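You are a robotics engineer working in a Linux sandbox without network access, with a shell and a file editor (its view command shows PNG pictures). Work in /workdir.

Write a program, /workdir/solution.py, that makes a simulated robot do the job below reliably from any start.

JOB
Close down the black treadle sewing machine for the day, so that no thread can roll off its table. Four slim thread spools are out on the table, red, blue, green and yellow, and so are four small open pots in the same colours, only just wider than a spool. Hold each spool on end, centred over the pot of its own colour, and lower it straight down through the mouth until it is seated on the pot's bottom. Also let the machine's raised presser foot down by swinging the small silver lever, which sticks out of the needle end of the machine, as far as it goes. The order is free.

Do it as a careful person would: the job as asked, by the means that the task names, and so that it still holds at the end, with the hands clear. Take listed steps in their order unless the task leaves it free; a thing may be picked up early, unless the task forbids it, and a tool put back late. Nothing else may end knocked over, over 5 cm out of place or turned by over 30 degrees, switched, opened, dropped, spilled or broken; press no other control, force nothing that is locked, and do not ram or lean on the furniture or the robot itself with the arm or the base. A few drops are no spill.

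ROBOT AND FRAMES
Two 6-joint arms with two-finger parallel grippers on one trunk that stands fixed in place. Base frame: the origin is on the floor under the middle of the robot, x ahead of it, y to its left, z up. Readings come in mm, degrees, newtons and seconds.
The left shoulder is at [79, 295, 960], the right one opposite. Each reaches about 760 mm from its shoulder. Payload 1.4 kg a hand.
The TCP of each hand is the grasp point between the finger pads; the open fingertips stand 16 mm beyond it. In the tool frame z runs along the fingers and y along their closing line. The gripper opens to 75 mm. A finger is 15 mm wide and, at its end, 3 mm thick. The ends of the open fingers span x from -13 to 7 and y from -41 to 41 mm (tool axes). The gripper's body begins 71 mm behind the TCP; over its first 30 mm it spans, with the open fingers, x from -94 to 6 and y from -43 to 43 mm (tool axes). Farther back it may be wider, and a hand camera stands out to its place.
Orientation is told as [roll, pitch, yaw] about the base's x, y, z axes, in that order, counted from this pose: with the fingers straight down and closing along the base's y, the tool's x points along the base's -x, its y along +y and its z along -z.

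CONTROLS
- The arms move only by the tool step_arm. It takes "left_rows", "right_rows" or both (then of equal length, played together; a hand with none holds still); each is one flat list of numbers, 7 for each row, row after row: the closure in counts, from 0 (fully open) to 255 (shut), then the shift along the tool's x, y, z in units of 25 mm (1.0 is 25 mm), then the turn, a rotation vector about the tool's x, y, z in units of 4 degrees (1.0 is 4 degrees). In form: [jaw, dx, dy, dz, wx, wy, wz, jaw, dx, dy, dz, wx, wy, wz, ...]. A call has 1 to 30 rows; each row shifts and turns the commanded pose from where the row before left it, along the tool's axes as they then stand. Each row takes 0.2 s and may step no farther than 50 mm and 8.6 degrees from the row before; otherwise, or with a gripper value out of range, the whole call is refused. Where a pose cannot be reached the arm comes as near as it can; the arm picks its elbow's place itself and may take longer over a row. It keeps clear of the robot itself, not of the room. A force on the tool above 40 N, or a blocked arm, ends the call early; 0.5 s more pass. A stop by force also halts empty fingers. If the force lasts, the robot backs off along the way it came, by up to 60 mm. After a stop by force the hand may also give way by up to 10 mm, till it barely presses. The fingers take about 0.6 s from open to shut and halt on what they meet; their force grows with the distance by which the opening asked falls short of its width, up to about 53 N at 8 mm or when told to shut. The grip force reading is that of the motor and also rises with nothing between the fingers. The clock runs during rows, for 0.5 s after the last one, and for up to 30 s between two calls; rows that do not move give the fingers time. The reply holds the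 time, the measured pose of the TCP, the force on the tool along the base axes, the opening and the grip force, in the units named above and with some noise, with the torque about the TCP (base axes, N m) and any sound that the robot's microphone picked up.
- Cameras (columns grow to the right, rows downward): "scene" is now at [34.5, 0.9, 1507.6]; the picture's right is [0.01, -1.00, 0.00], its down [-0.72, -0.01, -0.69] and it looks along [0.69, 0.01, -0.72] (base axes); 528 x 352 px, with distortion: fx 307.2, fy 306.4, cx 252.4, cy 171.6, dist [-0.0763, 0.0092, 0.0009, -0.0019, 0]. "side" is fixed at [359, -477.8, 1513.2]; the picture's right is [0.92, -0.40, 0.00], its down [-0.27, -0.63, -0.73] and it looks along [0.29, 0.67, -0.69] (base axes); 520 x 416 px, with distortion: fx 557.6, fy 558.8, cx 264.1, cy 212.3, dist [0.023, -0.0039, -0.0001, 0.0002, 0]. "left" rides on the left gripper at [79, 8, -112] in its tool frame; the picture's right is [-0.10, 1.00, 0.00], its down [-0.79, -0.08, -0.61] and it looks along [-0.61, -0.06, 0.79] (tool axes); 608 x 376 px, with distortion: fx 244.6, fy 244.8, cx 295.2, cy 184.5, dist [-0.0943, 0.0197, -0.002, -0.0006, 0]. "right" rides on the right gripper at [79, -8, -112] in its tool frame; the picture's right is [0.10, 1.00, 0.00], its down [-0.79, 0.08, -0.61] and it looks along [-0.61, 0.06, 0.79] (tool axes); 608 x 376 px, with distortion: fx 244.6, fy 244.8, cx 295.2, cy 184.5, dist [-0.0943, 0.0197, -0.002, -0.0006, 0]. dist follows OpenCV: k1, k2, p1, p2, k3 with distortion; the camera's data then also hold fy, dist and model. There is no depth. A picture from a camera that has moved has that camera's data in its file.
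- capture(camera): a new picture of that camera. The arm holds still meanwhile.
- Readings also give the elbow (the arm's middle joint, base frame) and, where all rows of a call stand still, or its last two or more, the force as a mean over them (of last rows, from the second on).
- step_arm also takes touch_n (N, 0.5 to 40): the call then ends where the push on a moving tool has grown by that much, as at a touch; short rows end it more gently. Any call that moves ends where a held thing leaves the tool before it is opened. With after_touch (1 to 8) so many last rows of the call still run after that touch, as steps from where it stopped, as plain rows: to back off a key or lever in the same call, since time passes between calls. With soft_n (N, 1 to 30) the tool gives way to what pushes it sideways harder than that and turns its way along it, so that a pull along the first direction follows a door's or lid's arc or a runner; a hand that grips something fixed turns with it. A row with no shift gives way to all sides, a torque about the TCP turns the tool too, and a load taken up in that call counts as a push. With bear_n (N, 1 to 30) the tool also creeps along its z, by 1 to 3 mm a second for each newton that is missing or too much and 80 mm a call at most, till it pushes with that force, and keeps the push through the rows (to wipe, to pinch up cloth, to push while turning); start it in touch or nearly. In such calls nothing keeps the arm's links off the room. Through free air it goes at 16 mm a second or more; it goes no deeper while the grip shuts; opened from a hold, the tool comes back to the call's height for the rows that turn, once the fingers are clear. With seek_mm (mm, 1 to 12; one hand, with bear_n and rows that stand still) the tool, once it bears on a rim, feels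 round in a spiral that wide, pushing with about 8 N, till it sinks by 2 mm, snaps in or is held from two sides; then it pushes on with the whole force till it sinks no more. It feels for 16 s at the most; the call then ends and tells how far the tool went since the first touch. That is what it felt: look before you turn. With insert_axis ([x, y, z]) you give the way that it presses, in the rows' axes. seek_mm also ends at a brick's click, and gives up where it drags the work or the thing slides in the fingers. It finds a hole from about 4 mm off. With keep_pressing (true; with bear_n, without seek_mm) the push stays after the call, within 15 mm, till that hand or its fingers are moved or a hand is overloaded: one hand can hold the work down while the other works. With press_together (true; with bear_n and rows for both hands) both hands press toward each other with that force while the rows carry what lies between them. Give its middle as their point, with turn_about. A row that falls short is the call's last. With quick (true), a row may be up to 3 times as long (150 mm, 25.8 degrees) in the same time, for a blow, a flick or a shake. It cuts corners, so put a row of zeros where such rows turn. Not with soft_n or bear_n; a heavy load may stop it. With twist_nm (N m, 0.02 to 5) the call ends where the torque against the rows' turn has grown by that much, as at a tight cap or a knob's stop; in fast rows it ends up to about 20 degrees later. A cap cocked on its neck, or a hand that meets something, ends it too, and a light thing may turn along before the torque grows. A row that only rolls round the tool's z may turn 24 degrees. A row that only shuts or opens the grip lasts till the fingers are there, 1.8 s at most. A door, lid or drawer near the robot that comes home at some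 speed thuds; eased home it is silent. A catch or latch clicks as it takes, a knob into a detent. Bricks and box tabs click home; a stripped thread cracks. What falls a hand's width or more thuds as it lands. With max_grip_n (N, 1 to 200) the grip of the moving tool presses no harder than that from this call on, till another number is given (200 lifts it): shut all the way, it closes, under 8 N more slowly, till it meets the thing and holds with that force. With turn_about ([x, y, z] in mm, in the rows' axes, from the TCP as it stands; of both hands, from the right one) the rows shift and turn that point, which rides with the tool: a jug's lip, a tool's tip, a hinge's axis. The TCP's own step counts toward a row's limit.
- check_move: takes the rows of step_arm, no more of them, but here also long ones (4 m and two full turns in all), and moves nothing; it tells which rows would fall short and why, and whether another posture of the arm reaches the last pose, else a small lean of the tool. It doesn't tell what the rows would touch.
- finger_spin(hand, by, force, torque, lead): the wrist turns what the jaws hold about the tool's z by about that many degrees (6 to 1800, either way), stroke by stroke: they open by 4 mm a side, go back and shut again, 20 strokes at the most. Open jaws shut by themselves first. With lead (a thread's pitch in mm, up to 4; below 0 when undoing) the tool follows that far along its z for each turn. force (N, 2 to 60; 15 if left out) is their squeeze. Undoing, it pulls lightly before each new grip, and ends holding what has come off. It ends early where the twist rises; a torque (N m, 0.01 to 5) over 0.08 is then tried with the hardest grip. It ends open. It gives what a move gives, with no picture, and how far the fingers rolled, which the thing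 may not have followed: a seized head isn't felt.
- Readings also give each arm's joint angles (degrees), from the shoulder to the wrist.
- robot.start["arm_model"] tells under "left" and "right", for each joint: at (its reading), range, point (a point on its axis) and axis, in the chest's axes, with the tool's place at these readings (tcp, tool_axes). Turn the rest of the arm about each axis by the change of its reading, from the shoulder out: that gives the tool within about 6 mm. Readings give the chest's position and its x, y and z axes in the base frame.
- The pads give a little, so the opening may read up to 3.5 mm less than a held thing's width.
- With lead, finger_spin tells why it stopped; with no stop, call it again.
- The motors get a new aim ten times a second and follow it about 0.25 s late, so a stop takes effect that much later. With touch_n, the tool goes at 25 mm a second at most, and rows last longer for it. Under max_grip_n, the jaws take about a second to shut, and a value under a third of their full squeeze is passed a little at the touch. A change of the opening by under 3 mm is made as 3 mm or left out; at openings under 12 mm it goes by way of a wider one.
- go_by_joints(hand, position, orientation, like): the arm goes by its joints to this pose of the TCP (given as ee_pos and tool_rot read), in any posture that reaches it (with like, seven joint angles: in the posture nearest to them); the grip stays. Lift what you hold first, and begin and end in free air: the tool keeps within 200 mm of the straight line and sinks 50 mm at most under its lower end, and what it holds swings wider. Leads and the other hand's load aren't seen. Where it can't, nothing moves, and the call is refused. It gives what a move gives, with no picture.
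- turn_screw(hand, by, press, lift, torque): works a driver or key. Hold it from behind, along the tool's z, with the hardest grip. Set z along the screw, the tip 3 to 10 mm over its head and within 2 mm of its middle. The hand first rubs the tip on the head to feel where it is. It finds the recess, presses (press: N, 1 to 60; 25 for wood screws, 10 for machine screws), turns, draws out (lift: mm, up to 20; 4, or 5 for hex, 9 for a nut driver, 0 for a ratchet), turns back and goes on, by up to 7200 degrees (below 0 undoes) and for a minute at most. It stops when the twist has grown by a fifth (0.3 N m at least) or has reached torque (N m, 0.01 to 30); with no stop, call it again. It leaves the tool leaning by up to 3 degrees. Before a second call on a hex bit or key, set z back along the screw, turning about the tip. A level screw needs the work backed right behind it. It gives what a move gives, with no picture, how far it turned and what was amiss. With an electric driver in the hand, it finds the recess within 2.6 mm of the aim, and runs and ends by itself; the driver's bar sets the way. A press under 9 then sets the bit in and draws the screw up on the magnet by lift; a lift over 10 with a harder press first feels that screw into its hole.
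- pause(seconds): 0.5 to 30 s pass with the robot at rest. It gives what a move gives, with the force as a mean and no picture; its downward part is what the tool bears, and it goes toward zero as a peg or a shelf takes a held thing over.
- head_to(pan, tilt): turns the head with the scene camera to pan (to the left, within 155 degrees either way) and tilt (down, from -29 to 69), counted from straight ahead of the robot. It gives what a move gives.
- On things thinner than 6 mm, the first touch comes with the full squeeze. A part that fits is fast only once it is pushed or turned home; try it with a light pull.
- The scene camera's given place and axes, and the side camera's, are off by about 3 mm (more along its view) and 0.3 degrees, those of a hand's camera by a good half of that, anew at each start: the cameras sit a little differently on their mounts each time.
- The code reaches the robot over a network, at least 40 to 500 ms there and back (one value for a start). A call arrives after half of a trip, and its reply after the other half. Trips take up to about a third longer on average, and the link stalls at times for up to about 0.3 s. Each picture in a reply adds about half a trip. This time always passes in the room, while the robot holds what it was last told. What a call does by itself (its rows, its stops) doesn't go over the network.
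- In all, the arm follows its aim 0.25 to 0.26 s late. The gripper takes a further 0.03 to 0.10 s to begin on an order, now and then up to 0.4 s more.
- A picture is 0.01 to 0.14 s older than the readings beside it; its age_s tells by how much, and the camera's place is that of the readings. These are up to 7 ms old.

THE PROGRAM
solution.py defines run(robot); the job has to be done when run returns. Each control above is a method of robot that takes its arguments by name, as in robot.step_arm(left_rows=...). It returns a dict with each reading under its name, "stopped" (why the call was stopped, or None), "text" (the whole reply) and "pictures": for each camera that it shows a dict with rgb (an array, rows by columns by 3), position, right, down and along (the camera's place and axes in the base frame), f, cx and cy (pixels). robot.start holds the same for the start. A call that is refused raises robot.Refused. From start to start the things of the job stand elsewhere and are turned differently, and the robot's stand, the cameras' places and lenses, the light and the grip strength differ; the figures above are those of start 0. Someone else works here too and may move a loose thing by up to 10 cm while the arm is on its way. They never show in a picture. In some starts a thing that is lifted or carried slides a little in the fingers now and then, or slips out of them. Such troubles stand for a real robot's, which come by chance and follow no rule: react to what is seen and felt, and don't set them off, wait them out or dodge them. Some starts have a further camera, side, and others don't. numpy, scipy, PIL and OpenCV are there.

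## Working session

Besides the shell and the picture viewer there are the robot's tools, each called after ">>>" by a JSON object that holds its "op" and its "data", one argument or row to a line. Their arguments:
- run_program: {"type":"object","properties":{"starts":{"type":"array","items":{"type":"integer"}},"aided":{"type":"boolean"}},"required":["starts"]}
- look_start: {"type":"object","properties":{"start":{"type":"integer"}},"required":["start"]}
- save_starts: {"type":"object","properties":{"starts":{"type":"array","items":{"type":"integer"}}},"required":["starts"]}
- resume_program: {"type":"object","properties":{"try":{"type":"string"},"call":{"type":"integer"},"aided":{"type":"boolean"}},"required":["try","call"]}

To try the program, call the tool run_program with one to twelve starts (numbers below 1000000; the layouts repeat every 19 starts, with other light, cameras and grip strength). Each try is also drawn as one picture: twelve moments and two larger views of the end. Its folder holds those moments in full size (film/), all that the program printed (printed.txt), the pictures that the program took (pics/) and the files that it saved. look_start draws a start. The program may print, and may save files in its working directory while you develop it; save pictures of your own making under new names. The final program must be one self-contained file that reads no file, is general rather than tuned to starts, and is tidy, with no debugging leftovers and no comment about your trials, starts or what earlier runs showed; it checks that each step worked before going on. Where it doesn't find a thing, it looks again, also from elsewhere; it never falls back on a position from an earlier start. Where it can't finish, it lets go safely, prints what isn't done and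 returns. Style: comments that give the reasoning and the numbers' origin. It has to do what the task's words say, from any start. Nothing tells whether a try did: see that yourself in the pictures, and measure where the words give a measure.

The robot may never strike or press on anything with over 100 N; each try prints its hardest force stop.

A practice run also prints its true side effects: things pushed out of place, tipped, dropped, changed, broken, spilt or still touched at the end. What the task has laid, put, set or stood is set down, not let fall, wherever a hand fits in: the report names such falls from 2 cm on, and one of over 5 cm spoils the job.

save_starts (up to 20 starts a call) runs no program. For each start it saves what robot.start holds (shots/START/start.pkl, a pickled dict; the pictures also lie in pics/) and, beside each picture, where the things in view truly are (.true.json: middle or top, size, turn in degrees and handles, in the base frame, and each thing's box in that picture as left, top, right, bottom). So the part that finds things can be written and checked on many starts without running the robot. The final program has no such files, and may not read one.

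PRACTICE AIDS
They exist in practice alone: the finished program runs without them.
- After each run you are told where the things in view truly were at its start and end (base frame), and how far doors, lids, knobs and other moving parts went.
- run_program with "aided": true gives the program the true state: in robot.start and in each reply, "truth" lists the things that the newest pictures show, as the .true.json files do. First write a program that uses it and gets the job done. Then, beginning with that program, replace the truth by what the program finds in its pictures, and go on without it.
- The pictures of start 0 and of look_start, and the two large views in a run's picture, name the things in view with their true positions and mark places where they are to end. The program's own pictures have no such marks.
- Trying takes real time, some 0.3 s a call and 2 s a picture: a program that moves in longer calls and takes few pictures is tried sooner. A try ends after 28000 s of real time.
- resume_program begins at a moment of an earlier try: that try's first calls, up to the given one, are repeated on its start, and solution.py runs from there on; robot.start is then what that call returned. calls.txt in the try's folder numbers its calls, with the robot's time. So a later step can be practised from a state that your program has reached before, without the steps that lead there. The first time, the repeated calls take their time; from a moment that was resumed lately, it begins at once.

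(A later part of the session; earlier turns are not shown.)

>>> {"op": "run_program", "data": {
  "starts": [1001,2017,30303,4452,57791,60008,7129,812345,9090,100003]
}}

```text
start 1001: the program ran to its end; ended at 500 s after 251 calls; force stops 0; side effects: none; picture: runs/019_start1001/film.png
truly, at the start (base frame, mm): thread spool middle [460.0, 115.0, 788.0], turned -171.0 degrees; bead pot middle [476.0, 56.0, 779.0], turned -159.0 degrees; thread spool middle [571.0, 37.0, 788.0], turned 152.0 degrees; bead pot middle [488.0, -17.0, 779.0], turned 78.0 degrees; thread spool middle [633.0, -19.0, 788.0], turned -24.0 degrees; bead pot middle [578.0, -71.0, 779.0], turned -84.0 degrees; thread spool middle [701.0, -86.0, 788.0], turned 46.0 degrees; bead pot middle [722.0, -134.0, 779.0], turned -13.0 degrees; treadle machine foot lever middle [687.0, 123.0, 847.0], turned to 50.0 degrees (shut 0.0, open 50.0); tied bundle middle [436.0, 390.0, 798.0], turned -45.0 degrees; red sash middle [254.0, 276.0, 727.0], its own corners [[176.0, 273.0, 605.0], [292.0, 155.0, 761.0], [386.0, 223.0, 762.0], [258.0, 350.0, 627.0]], 54% lying open; pattern box middle [618.0, 448.0, 812.0], turned -45.0 degrees
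truly, at the end (base frame, mm): thread spool middle [472.0, 58.0, 792.0], turned -166.0 degrees; bead pot middle [472.0, 58.0, 779.0], turned -157.0 degrees; thread spool middle [482.0, -13.0, 792.0], turned 139.0 degrees; bead pot middle [482.0, -13.0, 779.0], turned 82.0 degrees; thread spool middle [571.0, -75.0, 792.0], turned -20.0 degrees; bead pot middle [571.0, -75.0, 779.0], turned -83.0 degrees; thread spool middle [716.0, -135.0, 792.0], turned 42.0 degrees; bead pot middle [716.0, -135.0, 779.0], turned -4.0 degrees; treadle machine foot lever middle [681.0, 118.0, 885.0], turned to 0.0 degrees (shut 0.0, open 50.0); tied bundle middle [436.0, 390.0, 798.0], turned -45.0 degrees; red sash middle [254.0, 276.0, 727.0], its own corners [[176.0, 273.0, 605.0], [292.0, 155.0, 761.0], [386.0, 223.0, 762.0], [258.0, 350.0, 627.0]], 54% lying open; pattern box middle [618.0, 448.0, 812.0], turned -45.0 degrees
truly, parts that move: treadle machine foot lever turns from 0 (shut) to 50 (open) degrees: 50 at the start, -0 to 50 on the way, 0 at the end; treadle machine needle bar slides from 0 (shut) to 28 (open) mm: 0 at the start, 0 to 0 on the way, 0 at the end; treadle machine presser foot slides from 0 (shut) to 12 (open) mm: 11.5 at the start, 0 to 11.5 on the way, 0 at the end; treadle machine stitch dial turns from 0 (shut) to 140 (open) degrees: 0 at the start, 0 to 0 on the way, 0 at the end
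the right hand has no free way

start 2017: the program ran to its end; ended at 414 s after 232 calls; force stops 0; side effects: none; picture: runs/019_start2017/film.png
truly, at the start (base frame, mm): thread spool middle [520.0, 102.0, 788.0], turned -114.0 degrees; bead pot middle [477.0, 62.0, 779.0], turned -56.0 degrees; thread spool middle [559.0, 49.0, 788.0], turned -45.0 degrees; bead pot middle [518.0, -25.0, 779.0], turned 156.0 degrees; thread spool middle [609.0, 22.0, 788.0], turned -1.0 degrees; bead pot middle [559.0, -78.0, 779.0], turned -45.0 degrees; thread spool middle [699.0, -100.0, 788.0], turned -40.0 degrees; bead pot middle [602.0, -115.0, 779.0], turned -76.0 degrees; treadle machine foot lever middle [687.0, 123.0, 847.0], turned to 50.0 degrees (shut 0.0, open 50.0); red sash middle [254.0, 276.0, 727.0], its own corners [[176.0, 273.0, 605.0], [292.0, 155.0, 761.0], [386.0, 223.0, 762.0], [258.0, 350.0, 627.0]], 54% lying open; tied bundle middle [436.0, 390.0, 798.0], turned -45.0 degrees; treadle machine needle bar middle [718.0, 102.0, 881.0], slid to 0.0 (shut 0.0, open 28.0)
truly, at the end (base frame, mm): thread spool middle [472.0, 62.0, 792.0], turned -133.0 degrees; bead pot middle [471.0, 63.0, 779.0], turned -60.0 degrees; thread spool middle [512.0, -21.0, 792.0], turned -53.0 degrees; bead pot middle [512.0, -21.0, 779.0], turned 161.0 degrees; thread spool middle [557.0, -74.0, 792.0], turned 10.0 degrees; bead pot middle [557.0, -74.0, 779.0], turned -43.0 degrees; thread spool middle [597.0, -118.0, 792.0], turned -76.0 degrees; bead pot middle [597.0, -118.0, 779.0], turned -74.0 degrees; treadle machine foot lever middle [681.0, 118.0, 885.0], turned to 0.0 degrees (shut 0.0, open 50.0); tied bundle middle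 [436.0, 390.0, 798.0], turned -45.0 degrees; red sash middle [254.0, 276.0, 727.0], its own corners [[176.0, 273.0, 605.0], [292.0, 155.0, 761.0], [386.0, 223.0, 762.0], [258.0, 350.0, 627.0]], 54% lying open; pattern box middle [618.0, 448.0, 812.0], turned -45.0 degrees
truly, parts that move: treadle machine foot lever turns from 0 (shut) to 50 (open) degrees: 50 at the start, -0 to 50 on the way, 0 at the end; treadle machine needle bar slides from 0 (shut) to 28 (open) mm: 0 at the start, 0 to 0 on the way, 0 at the end; treadle machine presser foot slides from 0 (shut) to 12 (open) mm: 11.5 at the start, 0 to 11.5 on the way, 0 at the end; treadle machine stitch dial turns from 0 (shut) to 140 (open) degrees: 0 at the start, 0 to 0 on the way, 0 at the end

start 30303: the program ran to its end; ended at 523 s after 292 calls; force stops 0; side effects: none; picture: runs/019_start30303/film.png
truly, at the start (base frame, mm): thread spool middle [481.0, 199.0, 788.0], turned 73.0 degrees; bead pot middle [426.0, 147.0, 779.0], turned -166.0 degrees; thread spool middle [535.0, 134.0, 788.0], turned -89.0 degrees; bead pot middle [452.0, 76.0, 779.0], turned 42.0 degrees; thread spool middle [625.0, 17.0, 788.0], turned -104.0 degrees; bead pot middle [581.0, 48.0, 779.0], turned -69.0 degrees; thread spool middle [663.0, -37.0, 788.0], turned -9.0 degrees; bead pot middle [721.0, -51.0, 779.0], turned 137.0 degrees; treadle machine foot lever middle [686.0, 194.0, 847.0], turned to 50.0 degrees (shut 0.0, open 50.0); red sash middle [254.0, 347.0, 727.0], its own corners [[176.0, 344.0, 605.0], [292.0, 226.0, 761.0], [386.0, 294.0, 762.0], [258.0, 421.0, 627.0]], 54% lying open; tied bundle middle [436.0, 461.0, 798.0], turned -45.0 degrees; treadle machine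 needle bar middle [718.0, 173.0, 881.0], slid to 0.0 (shut 0.0, open 28.0); rag ball middle [709.0, 328.0, 799.0], turned -45.0 degrees; pattern box middle [618.0, 519.0, 812.0], turned -45.0 degrees; treadle machine presser foot middle [728.0, 184.0, 787.0], slid to 11.5 (shut 0.0, open 12.0)
truly, at the end (base frame, mm): thread spool middle [419.0, 149.0, 792.0], turned 66.0 degrees; bead pot middle [418.0, 149.0, 779.0], turned -169.0 degrees; thread spool middle [447.0, 78.0, 792.0], turned -98.0 degrees; bead pot middle [447.0, 78.0, 779.0], turned 41.0 degrees; thread spool middle [575.0, 51.0, 792.0], turned -103.0 degrees; bead pot middle [575.0, 52.0, 779.0], turned -72.0 degrees; thread spool middle [711.0, -55.0, 792.0], turned -11.0 degrees; bead pot middle [711.0, -55.0, 779.0], turned 136.0 degrees; treadle machine foot lever middle [681.0, 189.0, 885.0], turned to 0.0 degrees (shut 0.0, open 50.0); tied bundle middle [436.0, 461.0, 798.0], turned -45.0 degrees; red sash middle [254.0, 347.0, 727.0], its own corners [[176.0, 344.0, 605.0], [292.0, 226.0, 761.0], [386.0, 294.0, 762.0], [258.0, 421.0, 627.0]], 54% lying open; pattern box middle [618.0, 519.0, 812.0], turned -45.0 degrees
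truly, parts that move: treadle machine foot lever turns from 0 (shut) to 50 (open) degrees: 50 at the start, -0 to 50 on the way, 0 at the end; treadle machine needle bar slides from 0 (shut) to 28 (open) mm: 0 at the start, 0 to 0 on the way, 0 at the end; treadle machine presser foot slides from 0 (shut) to 12 (open) mm: 11.5 at the start, 0 to 11.5 on the way, 0 at the end; treadle machine stitch dial turns from 0 (shut) to 140 (open) degrees: 0 at the start, 0 to 0 on the way, 0 at the end
the blue spool is not seen where it was
the blue spool is not seen where it was

start 4452: the program ran to its end; ended at 449 s after 243 calls; force stops 0; side effects: none; picture: runs/019_start4452/film.png
truly, at the start (base frame, mm): thread spool middle [472.0, 190.0, 788.0], turned 123.0 degrees; bead pot middle [416.0, 130.0, 779.0], turned 161.0 degrees; thread spool middle [577.0, 95.0, 788.0], turned 170.0 degrees; bead pot middle [512.0, 65.0, 779.0], turned 14.0 degrees; thread spool middle [628.0, 41.0, 788.0], turned 120.0 degrees; bead pot middle [571.0, -17.0, 779.0], turned 90.0 degrees; thread spool middle [719.0, -23.0, 788.0], turned 177.0 degrees; bead pot middle [699.0, -75.0, 779.0], turned -64.0 degrees; treadle machine foot lever middle [686.0, 194.0, 847.0], turned to 50.0 degrees (shut 0.0, open 50.0); tied bundle middle [436.0, 461.0, 798.0], turned -45.0 degrees; red sash middle [254.0, 347.0, 727.0], its own corners [[176.0, 344.0, 605.0], [292.0, 226.0, 761.0], [386.0, 294.0, 762.0], [258.0, 421.0, 627.0]], 54% lying open; pattern box middle [618.0, 519.0, 812.0], turned -45.0 degrees
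truly, at the end (base frame, mm): thread spool middle [410.0, 131.0, 792.0], turned 112.0 degrees; bead pot middle [410.0, 132.0, 779.0], turned 156.0 degrees; thread spool middle [510.0, 69.0, 792.0], turned 163.0 degrees; bead pot middle [509.0, 69.0, 779.0], turned 19.0 degrees; thread spool middle [564.0, -12.0, 792.0], turned 119.0 degrees; bead pot middle [564.0, -12.0, 779.0], turned 91.0 degrees; thread spool middle [695.0, -77.0, 792.0], turned 165.0 degrees; bead pot middle [694.0, -77.0, 779.0], turned -67.0 degrees; treadle machine foot lever middle [681.0, 189.0, 885.0], turned to 0.0 degrees (shut 0.0, open 50.0); tied bundle middle [436.0, 461.0, 798.0], turned -45.0 degrees; red sash middle [254.0, 347.0, 727.0], its own corners [[176.0, 344.0, 605.0], [292.0, 226.0, 761.0], [386.0, 294.0, 762.0], [258.0, 421.0, 627.0]], 54% lying open; pattern box middle [618.0, 519.0, 812.0], turned -45.0 degrees
truly, parts that move: treadle machine foot lever turns from 0 (shut) to 50 (open) degrees: 50 at the start, -0 to 50 on the way, 0 at the end; treadle machine needle bar slides from 0 (shut) to 28 (open) mm: 0 at the start, 0 to 0 on the way, 0 at the end; treadle machine presser foot slides from 0 (shut) to 12 (open) mm: 11.5 at the start, 0 to 11.5 on the way, 0 at the end; treadle machine stitch dial turns from 0 (shut) to 140 (open) degrees: 0 at the start, 0 to 0 on the way, 0 at the end

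start 57791: the program ran to its end; ended at 456 s after 247 calls; force stops 0; side effects: none; picture: runs/019_start57791/film.png
truly, at the start (base frame, mm): thread spool middle [592.0, 94.0, 788.0], turned -15.0 degrees; bead pot middle [513.0, 110.0, 779.0], turned -142.0 degrees; thread spool middle [585.0, 18.0, 788.0], turned -13.0 degrees; bead pot middle [476.0, 15.0, 779.0], turned 2.0 degrees; thread spool middle [587.0, -124.0, 788.0], turned 40.0 degrees; bead pot middle [510.0, -87.0, 779.0], turned -99.0 degrees; thread spool middle [550.0, -223.0, 788.0], turned -145.0 degrees; bead pot middle [494.0, -205.0, 779.0], turned -67.0 degrees; treadle machine foot lever middle [723.0, -48.0, 847.0], turned to 50.0 degrees (shut 0.0, open 50.0); red sash middle [525.0, 366.0, 727.0], its own corners [[468.0, 419.0, 605.0], [466.0, 254.0, 761.0], [581.0, 235.0, 762.0], [581.0, 415.0, 627.0]], 54% lying open; thread cop middle [509.0, -368.0, 921.0], turned -90.0 degrees; thread cop middle [510.0, -363.0, 876.0], turned -90.0 degrees; thread cop middle [554.0, -346.0, 921.0], turned -90.0 degrees; thread cop middle [511.0, -359.0, 831.0], turned -90.0 degrees; thread cop middle [558.0, -348.0, 876.0], turned -90.0 degrees; tall plastic jar middle [538.0, -370.0, 887.0], turned -90.0 degrees
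truly, at the end (base frame, mm): thread spool middle [510.0, 111.0, 792.0], turned -14.0 degrees; bead pot middle [509.0, 111.0, 779.0], turned -143.0 degrees; thread spool middle [469.0, 20.0, 792.0], turned -26.0 degrees; bead pot middle [469.0, 20.0, 779.0], turned 6.0 degrees; thread spool middle [505.0, -88.0, 792.0], turned 46.0 degrees; bead pot middle [505.0, -88.0, 779.0], turned -93.0 degrees; thread spool middle [482.0, -206.0, 792.0], turned -141.0 degrees; bead pot middle [482.0, -206.0, 779.0], turned -67.0 degrees; treadle machine foot lever middle [715.0, -48.0, 885.0], turned to 0.0 degrees (shut 0.0, open 50.0); thread cop middle [509.0, -368.0, 921.0], turned -90.0 degrees; thread cop middle [510.0, -363.0, 876.0], turned -90.0 degrees; thread cop middle [554.0, -346.0, 921.0], turned -90.0 degrees; thread cop middle [511.0, -359.0, 831.0], turned -90.0 degrees; thread cop middle [551.0, -396.0, 921.0], turned -90.0 degrees; tall plastic jar middle [538.0, -370.0, 887.0], turned -90.0 degrees; thread cop middle [546.0, -397.0, 876.0], turned -90.0 degrees
truly, parts that move: treadle machine foot lever turns from 0 (shut) to 50 (open) degrees: 50 at the start, -0 to 50 on the way, 0 at the end; treadle machine needle bar slides from 0 (shut) to 28 (open) mm: 0 at the start, 0 to 0 on the way, 0 at the end; treadle machine presser foot slides from 0 (shut) to 12 (open) mm: 11.5 at the start, 0 to 11.5 on the way, 0 at the end; treadle machine stitch dial turns from 0 (shut) to 140 (open) degrees: 0 at the start, 0 to 0 on the way, 0 at the end

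start 60008: the program ran to its end; ended at 603 s after 300 calls; force stops 0; side effects: none; picture: runs/019_start60008/film.png
truly, at the start (base frame, mm): thread spool middle [472.0, 190.0, 788.0], turned 123.0 degrees; bead pot middle [416.0, 129.0, 779.0], turned 161.0 degrees; thread spool middle [577.0, 95.0, 788.0], turned 170.0 degrees; bead pot middle [512.0, 65.0, 779.0], turned 14.0 degrees; thread spool middle [628.0, 41.0, 788.0], turned 120.0 degrees; bead pot middle [571.0, -17.0, 779.0], turned 90.0 degrees; thread spool middle [719.0, -23.0, 788.0], turned 177.0 degrees; bead pot middle [699.0, -76.0, 779.0], turned -64.0 degrees; treadle machine foot lever middle [687.0, 194.0, 847.0], turned to 50.0 degrees (shut 0.0, open 50.0); tied bundle middle [436.0, 461.0, 798.0], turned -45.0 degrees; red sash middle [254.0, 347.0, 727.0], its own corners [[176.0, 344.0, 605.0], [292.0, 226.0, 761.0], [386.0, 294.0, 762.0], [258.0, 421.0, 627.0]], 54% lying open; pattern box middle [618.0, 519.0, 812.0], turned -45.0 degrees
truly, at the end (base frame, mm): thread spool middle [415.0, 129.0, 792.0], turned 115.0 degrees; bead pot middle [415.0, 129.0, 779.0], turned 158.0 degrees; thread spool middle [577.0, 95.0, 788.0], turned 170.0 degrees; bead pot middle [512.0, 65.0, 779.0], turned 14.0 degrees; thread spool middle [567.0, -15.0, 792.0], turned 113.0 degrees; bead pot middle [566.0, -15.0, 779.0], turned 97.0 degrees; thread spool middle [694.0, -77.0, 792.0], turned 167.0 degrees; bead pot middle [693.0, -77.0, 779.0], turned -67.0 degrees; treadle machine foot lever middle [681.0, 189.0, 885.0], turned to 0.0 degrees (shut 0.0, open 50.0); tied bundle middle [436.0, 461.0, 798.0], turned -45.0 degrees; red sash middle [254.0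, 347.0, 727.0], its own corners [[176.0, 344.0, 605.0], [292.0, 226.0, 761.0], [386.0, 294.0, 762.0], [258.0, 421.0, 627.0]], 54% lying open; pattern box middle [618.0, 519.0, 812.0], turned -45.0 degrees
truly, parts that move: treadle machine foot lever turns from 0 (shut) to 50 (open) degrees: 50 at the start, -0 to 50 on the way, 0 at the end; treadle machine needle bar slides from 0 (shut) to 28 (open) mm: 0 at the start, 0 to 0 on the way, 0 at the end; treadle machine presser foot slides from 0 (shut) to 12 (open) mm: 11.5 at the start, 0 to 11.5 on the way, 0 at the end; treadle machine stitch dial turns from 0 (shut) to 140 (open) degrees: 0 at the start, 0 to 0 on the way, 0 at the end
the blue spool or pot is not to be found
the blue spool is not seen where it was
the blue spool is not seen where it was
the blue spool is not seen where it was
Not done: the blue spool is not seen in its pot.

start 7129: the program ran to its end; ended at 463 s after 254 calls; force stops 0; side effects: none; picture: runs/019_start7129/film.png
truly, at the start (base frame, mm): thread spool middle [539.0, 93.0, 788.0], turned 163.0 degrees; bead pot middle [479.0, 65.0, 779.0], turned -138.0 degrees; thread spool middle [629.0, -3.0, 788.0], turned 48.0 degrees; bead pot middle [547.0, -46.0, 779.0], turned 37.0 degrees; thread spool middle [677.0, -56.0, 788.0], turned -70.0 degrees; bead pot middle [630.0, -99.0, 779.0], turned -53.0 degrees; thread spool middle [709.0, -88.0, 788.0], turned 144.0 degrees; bead pot middle [682.0, -179.0, 779.0], turned 156.0 degrees; treadle machine foot lever middle [722.0, 88.0, 847.0], turned to 50.0 degrees (shut 0.0, open 50.0); red sash middle [289.0, 241.0, 727.0], its own corners [[211.0, 238.0, 605.0], [327.0, 120.0, 761.0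], [421.0, 188.0, 762.0], [294.0, 315.0, 627.0]], 54% lying open; tied bundle middle [471.0, 355.0, 798.0], turned -45.0 degrees
truly, at the end (base frame, mm): thread spool middle [476.0, 61.0, 792.0], turned 156.0 degrees; bead pot middle [476.0, 62.0, 779.0], turned -141.0 degrees; thread spool middle [538.0, -48.0, 792.0], turned 48.0 degrees; bead pot middle [538.0, -49.0, 779.0], turned 44.0 degrees; thread spool middle [624.0, -101.0, 792.0], turned -87.0 degrees; bead pot middle [624.0, -102.0, 779.0], turned -57.0 degrees; thread spool middle [673.0, -179.0, 792.0], turned 134.0 degrees; bead pot middle [673.0, -179.0, 779.0], turned 160.0 degrees; treadle machine foot lever middle [717.0, 83.0, 885.0], turned to 0.0 degrees (shut 0.0, open 50.0); tied bundle middle [471.0, 355.0, 798.0], turned -45.0 degrees; red sash middle [289.0, 241.0, 727.0], its own corners [[211.0, 238.0, 605.0], [327.0, 120.0, 761.0], [421.0, 188.0, 762.0], [294.0, 315.0, 627.0]], 54% lying open
truly, parts that move: treadle machine foot lever turns from 0 (shut) to 50 (open) degrees: 50 at the start, -0 to 50 on the way, 0 at the end; treadle machine needle bar slides from 0 (shut) to 28 (open) mm: 0 at the start, 0 to 0 on the way, 0 at the end; treadle machine presser foot slides from 0 (shut) to 12 (open) mm: 11.5 at the start, 0 to 11.5 on the way, 0 at the end; treadle machine stitch dial turns from 0 (shut) to 140 (open) degrees: 0 at the start, 0 to 0 on the way, 0 at the end

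start 812345: the program ran to its end; ended at 407 s after 243 calls; force stops 0; side effects: none; picture: runs/019_start812345/film.png
truly, at the start (base frame, mm): thread spool middle [457.0, 155.0, 788.0], turned -41.0 degrees; bead pot middle [434.0, 108.0, 779.0], turned -101.0 degrees; thread spool middle [509.0, 122.0, 788.0], turned -67.0 degrees; bead pot middle [484.0, 57.0, 779.0], turned 20.0 degrees; thread spool middle [601.0, 78.0, 788.0], turned 122.0 degrees; bead pot middle [569.0, 5.0, 779.0], turned -110.0 degrees; thread spool middle [656.0, -121.0, 788.0], turned -65.0 degrees; bead pot middle [731.0, -63.0, 779.0], turned -143.0 degrees; treadle machine foot lever middle [686.0, 194.0, 847.0], turned to 50.0 degrees (shut 0.0, open 50.0); red sash middle [254.0, 347.0, 727.0], its own corners [[176.0, 344.0, 605.0], [292.0, 226.0, 761.0], [386.0, 294.0, 762.0], [258.0, 421.0, 627.0]], 54% lying open; tied bundle middle [436.0, 461.0, 798.0], turned -45.0 degrees
truly, at the end (base frame, mm): thread spool middle [434.0, 107.0, 792.0], turned -90.0 degrees; bead pot middle [433.0, 107.0, 779.0], turned -102.0 degrees; thread spool middle [481.0, 59.0, 792.0], turned -89.0 degrees; bead pot middle [480.0, 59.0, 779.0], turned 21.0 degrees; thread spool middle [561.0, 9.0, 792.0], turned 115.0 degrees; bead pot middle [560.0, 9.0, 779.0], turned -113.0 degrees; thread spool middle [722.0, -68.0, 792.0], turned -75.0 degrees; bead pot middle [722.0, -68.0, 779.0], turned -146.0 degrees; treadle machine foot lever middle [681.0, 189.0, 885.0], turned to 0.0 degrees (shut 0.0, open 50.0); tied bundle middle [436.0, 461.0, 798.0], turned -45.0 degrees; red sash middle [254.0, 347.0, 727.0], its own corners [[176.0, 344.0, 605.0],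 [292.0, 226.0, 761.0], [386.0, 294.0, 762.0], [258.0, 421.0, 627.0]], 54% lying open; pattern box middle [618.0, 519.0, 812.0], turned -45.0 degrees
truly, parts that move: treadle machine foot lever turns from 0 (shut) to 50 (open) degrees: 50 at the start, -0 to 50 on the way, 0 at the end; treadle machine needle bar slides from 0 (shut) to 28 (open) mm: 0 at the start, 0 to 0 on the way, 0 at the end; treadle machine presser foot slides from 0 (shut) to 12 (open) mm: 11.5 at the start, 0 to 11.5 on the way, 0 at the end; treadle machine stitch dial turns from 0 (shut) to 140 (open) degrees: 0 at the start, 0 to 0 on the way, 0 at the end

start 9090: the program ran to its end; ended at 573 s after 326 calls; force stops 0; side effects: none; picture: runs/019_start9090/film.png
truly, at the start (base frame, mm): thread spool middle [463.0, 166.0, 788.0], turned 158.0 degrees; bead pot middle [433.0, 106.0, 779.0], turned -79.0 degrees; thread spool middle [581.0, 106.0, 788.0], turned 28.0 degrees; bead pot middle [525.0, 55.0, 779.0], turned 26.0 degrees; thread spool middle [622.0, 57.0, 788.0], turned -45.0 degrees; bead pot middle [575.0, 19.0, 779.0], turned 170.0 degrees; thread spool middle [672.0, 31.0, 788.0], turned 50.0 degrees; bead pot middle [692.0, -78.0, 779.0], turned -49.0 degrees; treadle machine foot lever middle [687.0, 194.0, 847.0], turned to 50.0 degrees (shut 0.0, open 50.0); red sash middle [254.0, 347.0, 727.0], its own corners [[176.0, 344.0, 605.0], [292.0, 226.0, 761.0], [386.0, 294.0, 762.0], [258.0, 421.0, 627.0]], 54% lying open; tied bundle middle [436.0, 461.0, 798.0], turned -45.0 degrees; treadle machine needle bar middle [718.0, 173.0, 881.0], slid to 0.0 (shut 0.0, open 28.0); rag ball middle [709.0, 328.0, 799.0], turned -45.0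 degrees
truly, at the end (base frame, mm): thread spool middle [428.0, 108.0, 792.0], turned 149.0 degrees; bead pot middle [428.0, 108.0, 779.0], turned -77.0 degrees; thread spool middle [581.0, 106.0, 788.0], turned 28.0 degrees; bead pot middle [525.0, 55.0, 779.0], turned 26.0 degrees; thread spool middle [569.0, 23.0, 792.0], turned -39.0 degrees; bead pot middle [568.0, 23.0, 779.0], turned 174.0 degrees; thread spool middle [681.0, -81.0, 792.0], turned 41.0 degrees; bead pot middle [681.0, -81.0, 779.0], turned -48.0 degrees; treadle machine foot lever middle [681.0, 189.0, 885.0], turned to 0.0 degrees (shut 0.0, open 50.0); tied bundle middle [436.0, 461.0, 798.0], turned -45.0 degrees; red sash middle [254.0, 347.0, 727.0], its own corners [[176.0, 344.0, 605.0], [292.0, 226.0, 761.0], [386.0, 294.0, 762.0], [258.0, 421.0, 627.0]], 54% lying open; pattern box middle [618.0, 519.0, 812.0], turned -45.0 degrees
truly, parts that move: treadle machine foot lever turns from 0 (shut) to 50 (open) degrees: 50 at the start, -0 to 50 on the way, 0 at the end; treadle machine needle bar slides from 0 (shut) to 28 (open) mm: 0 at the start, 0 to 0 on the way, 0 at the end; treadle machine presser foot slides from 0 (shut) to 12 (open) mm: 11.5 at the start, 0 to 11.5 on the way, 0 at the end; treadle machine stitch dial turns from 0 (shut) to 140 (open) degrees: 0 at the start, 0 to 0 on the way, 0 at the end
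the blue spool is not seen where it was
the blue spool is not seen where it was
the blue spool is not seen where it was
the blue spool is not seen where it was
Not done: the blue spool is not seen in its pot.

start 100003: the program ran to its end; ended at 417 s after 235 calls; force stops 0; side effects: none; picture: runs/019_start100003/film.png
truly, at the start (base frame, mm): thread spool middle [472.0, 190.0, 788.0], turned 123.0 degrees; bead pot middle [416.0, 129.0, 779.0], turned 161.0 degrees; thread spool middle [577.0, 95.0, 788.0], turned 170.0 degrees; bead pot middle [512.0, 65.0, 779.0], turned 14.0 degrees; thread spool middle [628.0, 41.0, 788.0], turned 120.0 degrees; bead pot middle [571.0, -17.0, 779.0], turned 90.0 degrees; thread spool middle [719.0, -23.0, 788.0], turned 177.0 degrees; bead pot middle [699.0, -76.0, 779.0], turned -64.0 degrees; treadle machine foot lever middle [687.0, 194.0, 847.0], turned to 50.0 degrees (shut 0.0, open 50.0); red sash middle [254.0, 347.0, 727.0], its own corners [[176.0, 344.0, 605.0], [292.0, 226.0, 761.0], [386.0, 294.0, 762.0], [258.0, 421.0, 627.0]], 54% lying open; tied bundle middle [436.0, 461.0, 798.0], turned -45.0 degrees; treadle machine needle bar middle [718.0, 173.0, 881.0], slid to 0.0 (shut 0.0, open 28.0); rag ball middle [709.0, 328.0, 799.0], turned -45.0 degrees
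truly, at the end (base frame, mm): thread spool middle [414.0, 128.0, 792.0], turned 111.0 degrees; bead pot middle [413.0, 128.0, 779.0], turned 159.0 degrees; thread spool middle [507.0, 70.0, 792.0], turned 165.0 degrees; bead pot middle [507.0, 70.0, 779.0], turned 16.0 degrees; thread spool middle [565.0, -14.0, 792.0], turned 120.0 degrees; bead pot middle [565.0, -15.0, 779.0], turned 90.0 degrees; thread spool middle [697.0, -79.0, 792.0], turned 167.0 degrees; bead pot middle [697.0, -79.0, 779.0], turned -65.0 degrees; treadle machine foot lever middle [681.0, 189.0, 885.0], turned to 0.0 degrees (shut 0.0, open 50.0); tied bundle middle [436.0, 461.0, 798.0], turned -45.0 degrees; red sash middle [254.0, 347.0, 727.0], its own corners [[176.0, 344.0, 605.0], [292.0, 226.0, 761.0], [386.0, 294.0, 762.0], [258.0, 421.0, 627.0]], 54% lying open; pattern box middle [618.0, 519.0, 812.0], turned -45.0 degrees
truly, parts that move: treadle machine foot lever turns from 0 (shut) to 50 (open) degrees: 50 at the start, -0 to 50 on the way, 0 at the end; treadle machine needle bar slides from 0 (shut) to 28 (open) mm: 0 at the start, 0 to 0 on the way, 0 at the end; treadle machine presser foot slides from 0 (shut) to 12 (open) mm: 11.5 at the start, 0 to 11.5 on the way, 0 at the end; treadle machine stitch dial turns from 0 (shut) to 140 (open) degrees: 0 at the start, 0 to 0 on the way, 0 at the end
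```

```bash
cd /workdir && ls && wc -l src/*.py
```

```text
ALL.py
__pycache__
an1.py
an2.pkl
an2.py
an3.py
an4.pkl
an4.py
an5.py
build.sh
e1.py
e2.py
e3.py
exp_lib.py
kin.py
knots.pkl
lib.py
mock.py
mont.py
ol.py
pics
replay.py
replay.txt
runs
shots
solution.py
src
src_bak1
src_bak2
src_bak3
start0
starts.pkl
t1.py
t10.py
t11.py
t12.py
t13.py
t14.pkl
t14.py
t15.py
t16.py
t17.py
t18.py
t19.py
t2.py
t20.py
t21.py
t22.py
t23.py
t24.py
t25.py
t26.py
t27.py
t28.py
t29.py
t3.py
t30.py
t31.py
t4.py
t5.py
t6.py
t7.py
t8.py
t9.py
t9b.py
tr.py
tv.sh
tv2.sh
v
vis.py
x.py
x2.py
x3.py
x4.py
  150 src/a_geometry.py
  162 src/b_arm.py
  171 src/c_picture.py
  349 src/d_world.py
  110 src/e_survey.py
  267 src/f_plan.py
  433 src/g_job.py
  104 src/z_dev.py
 1746 total
```

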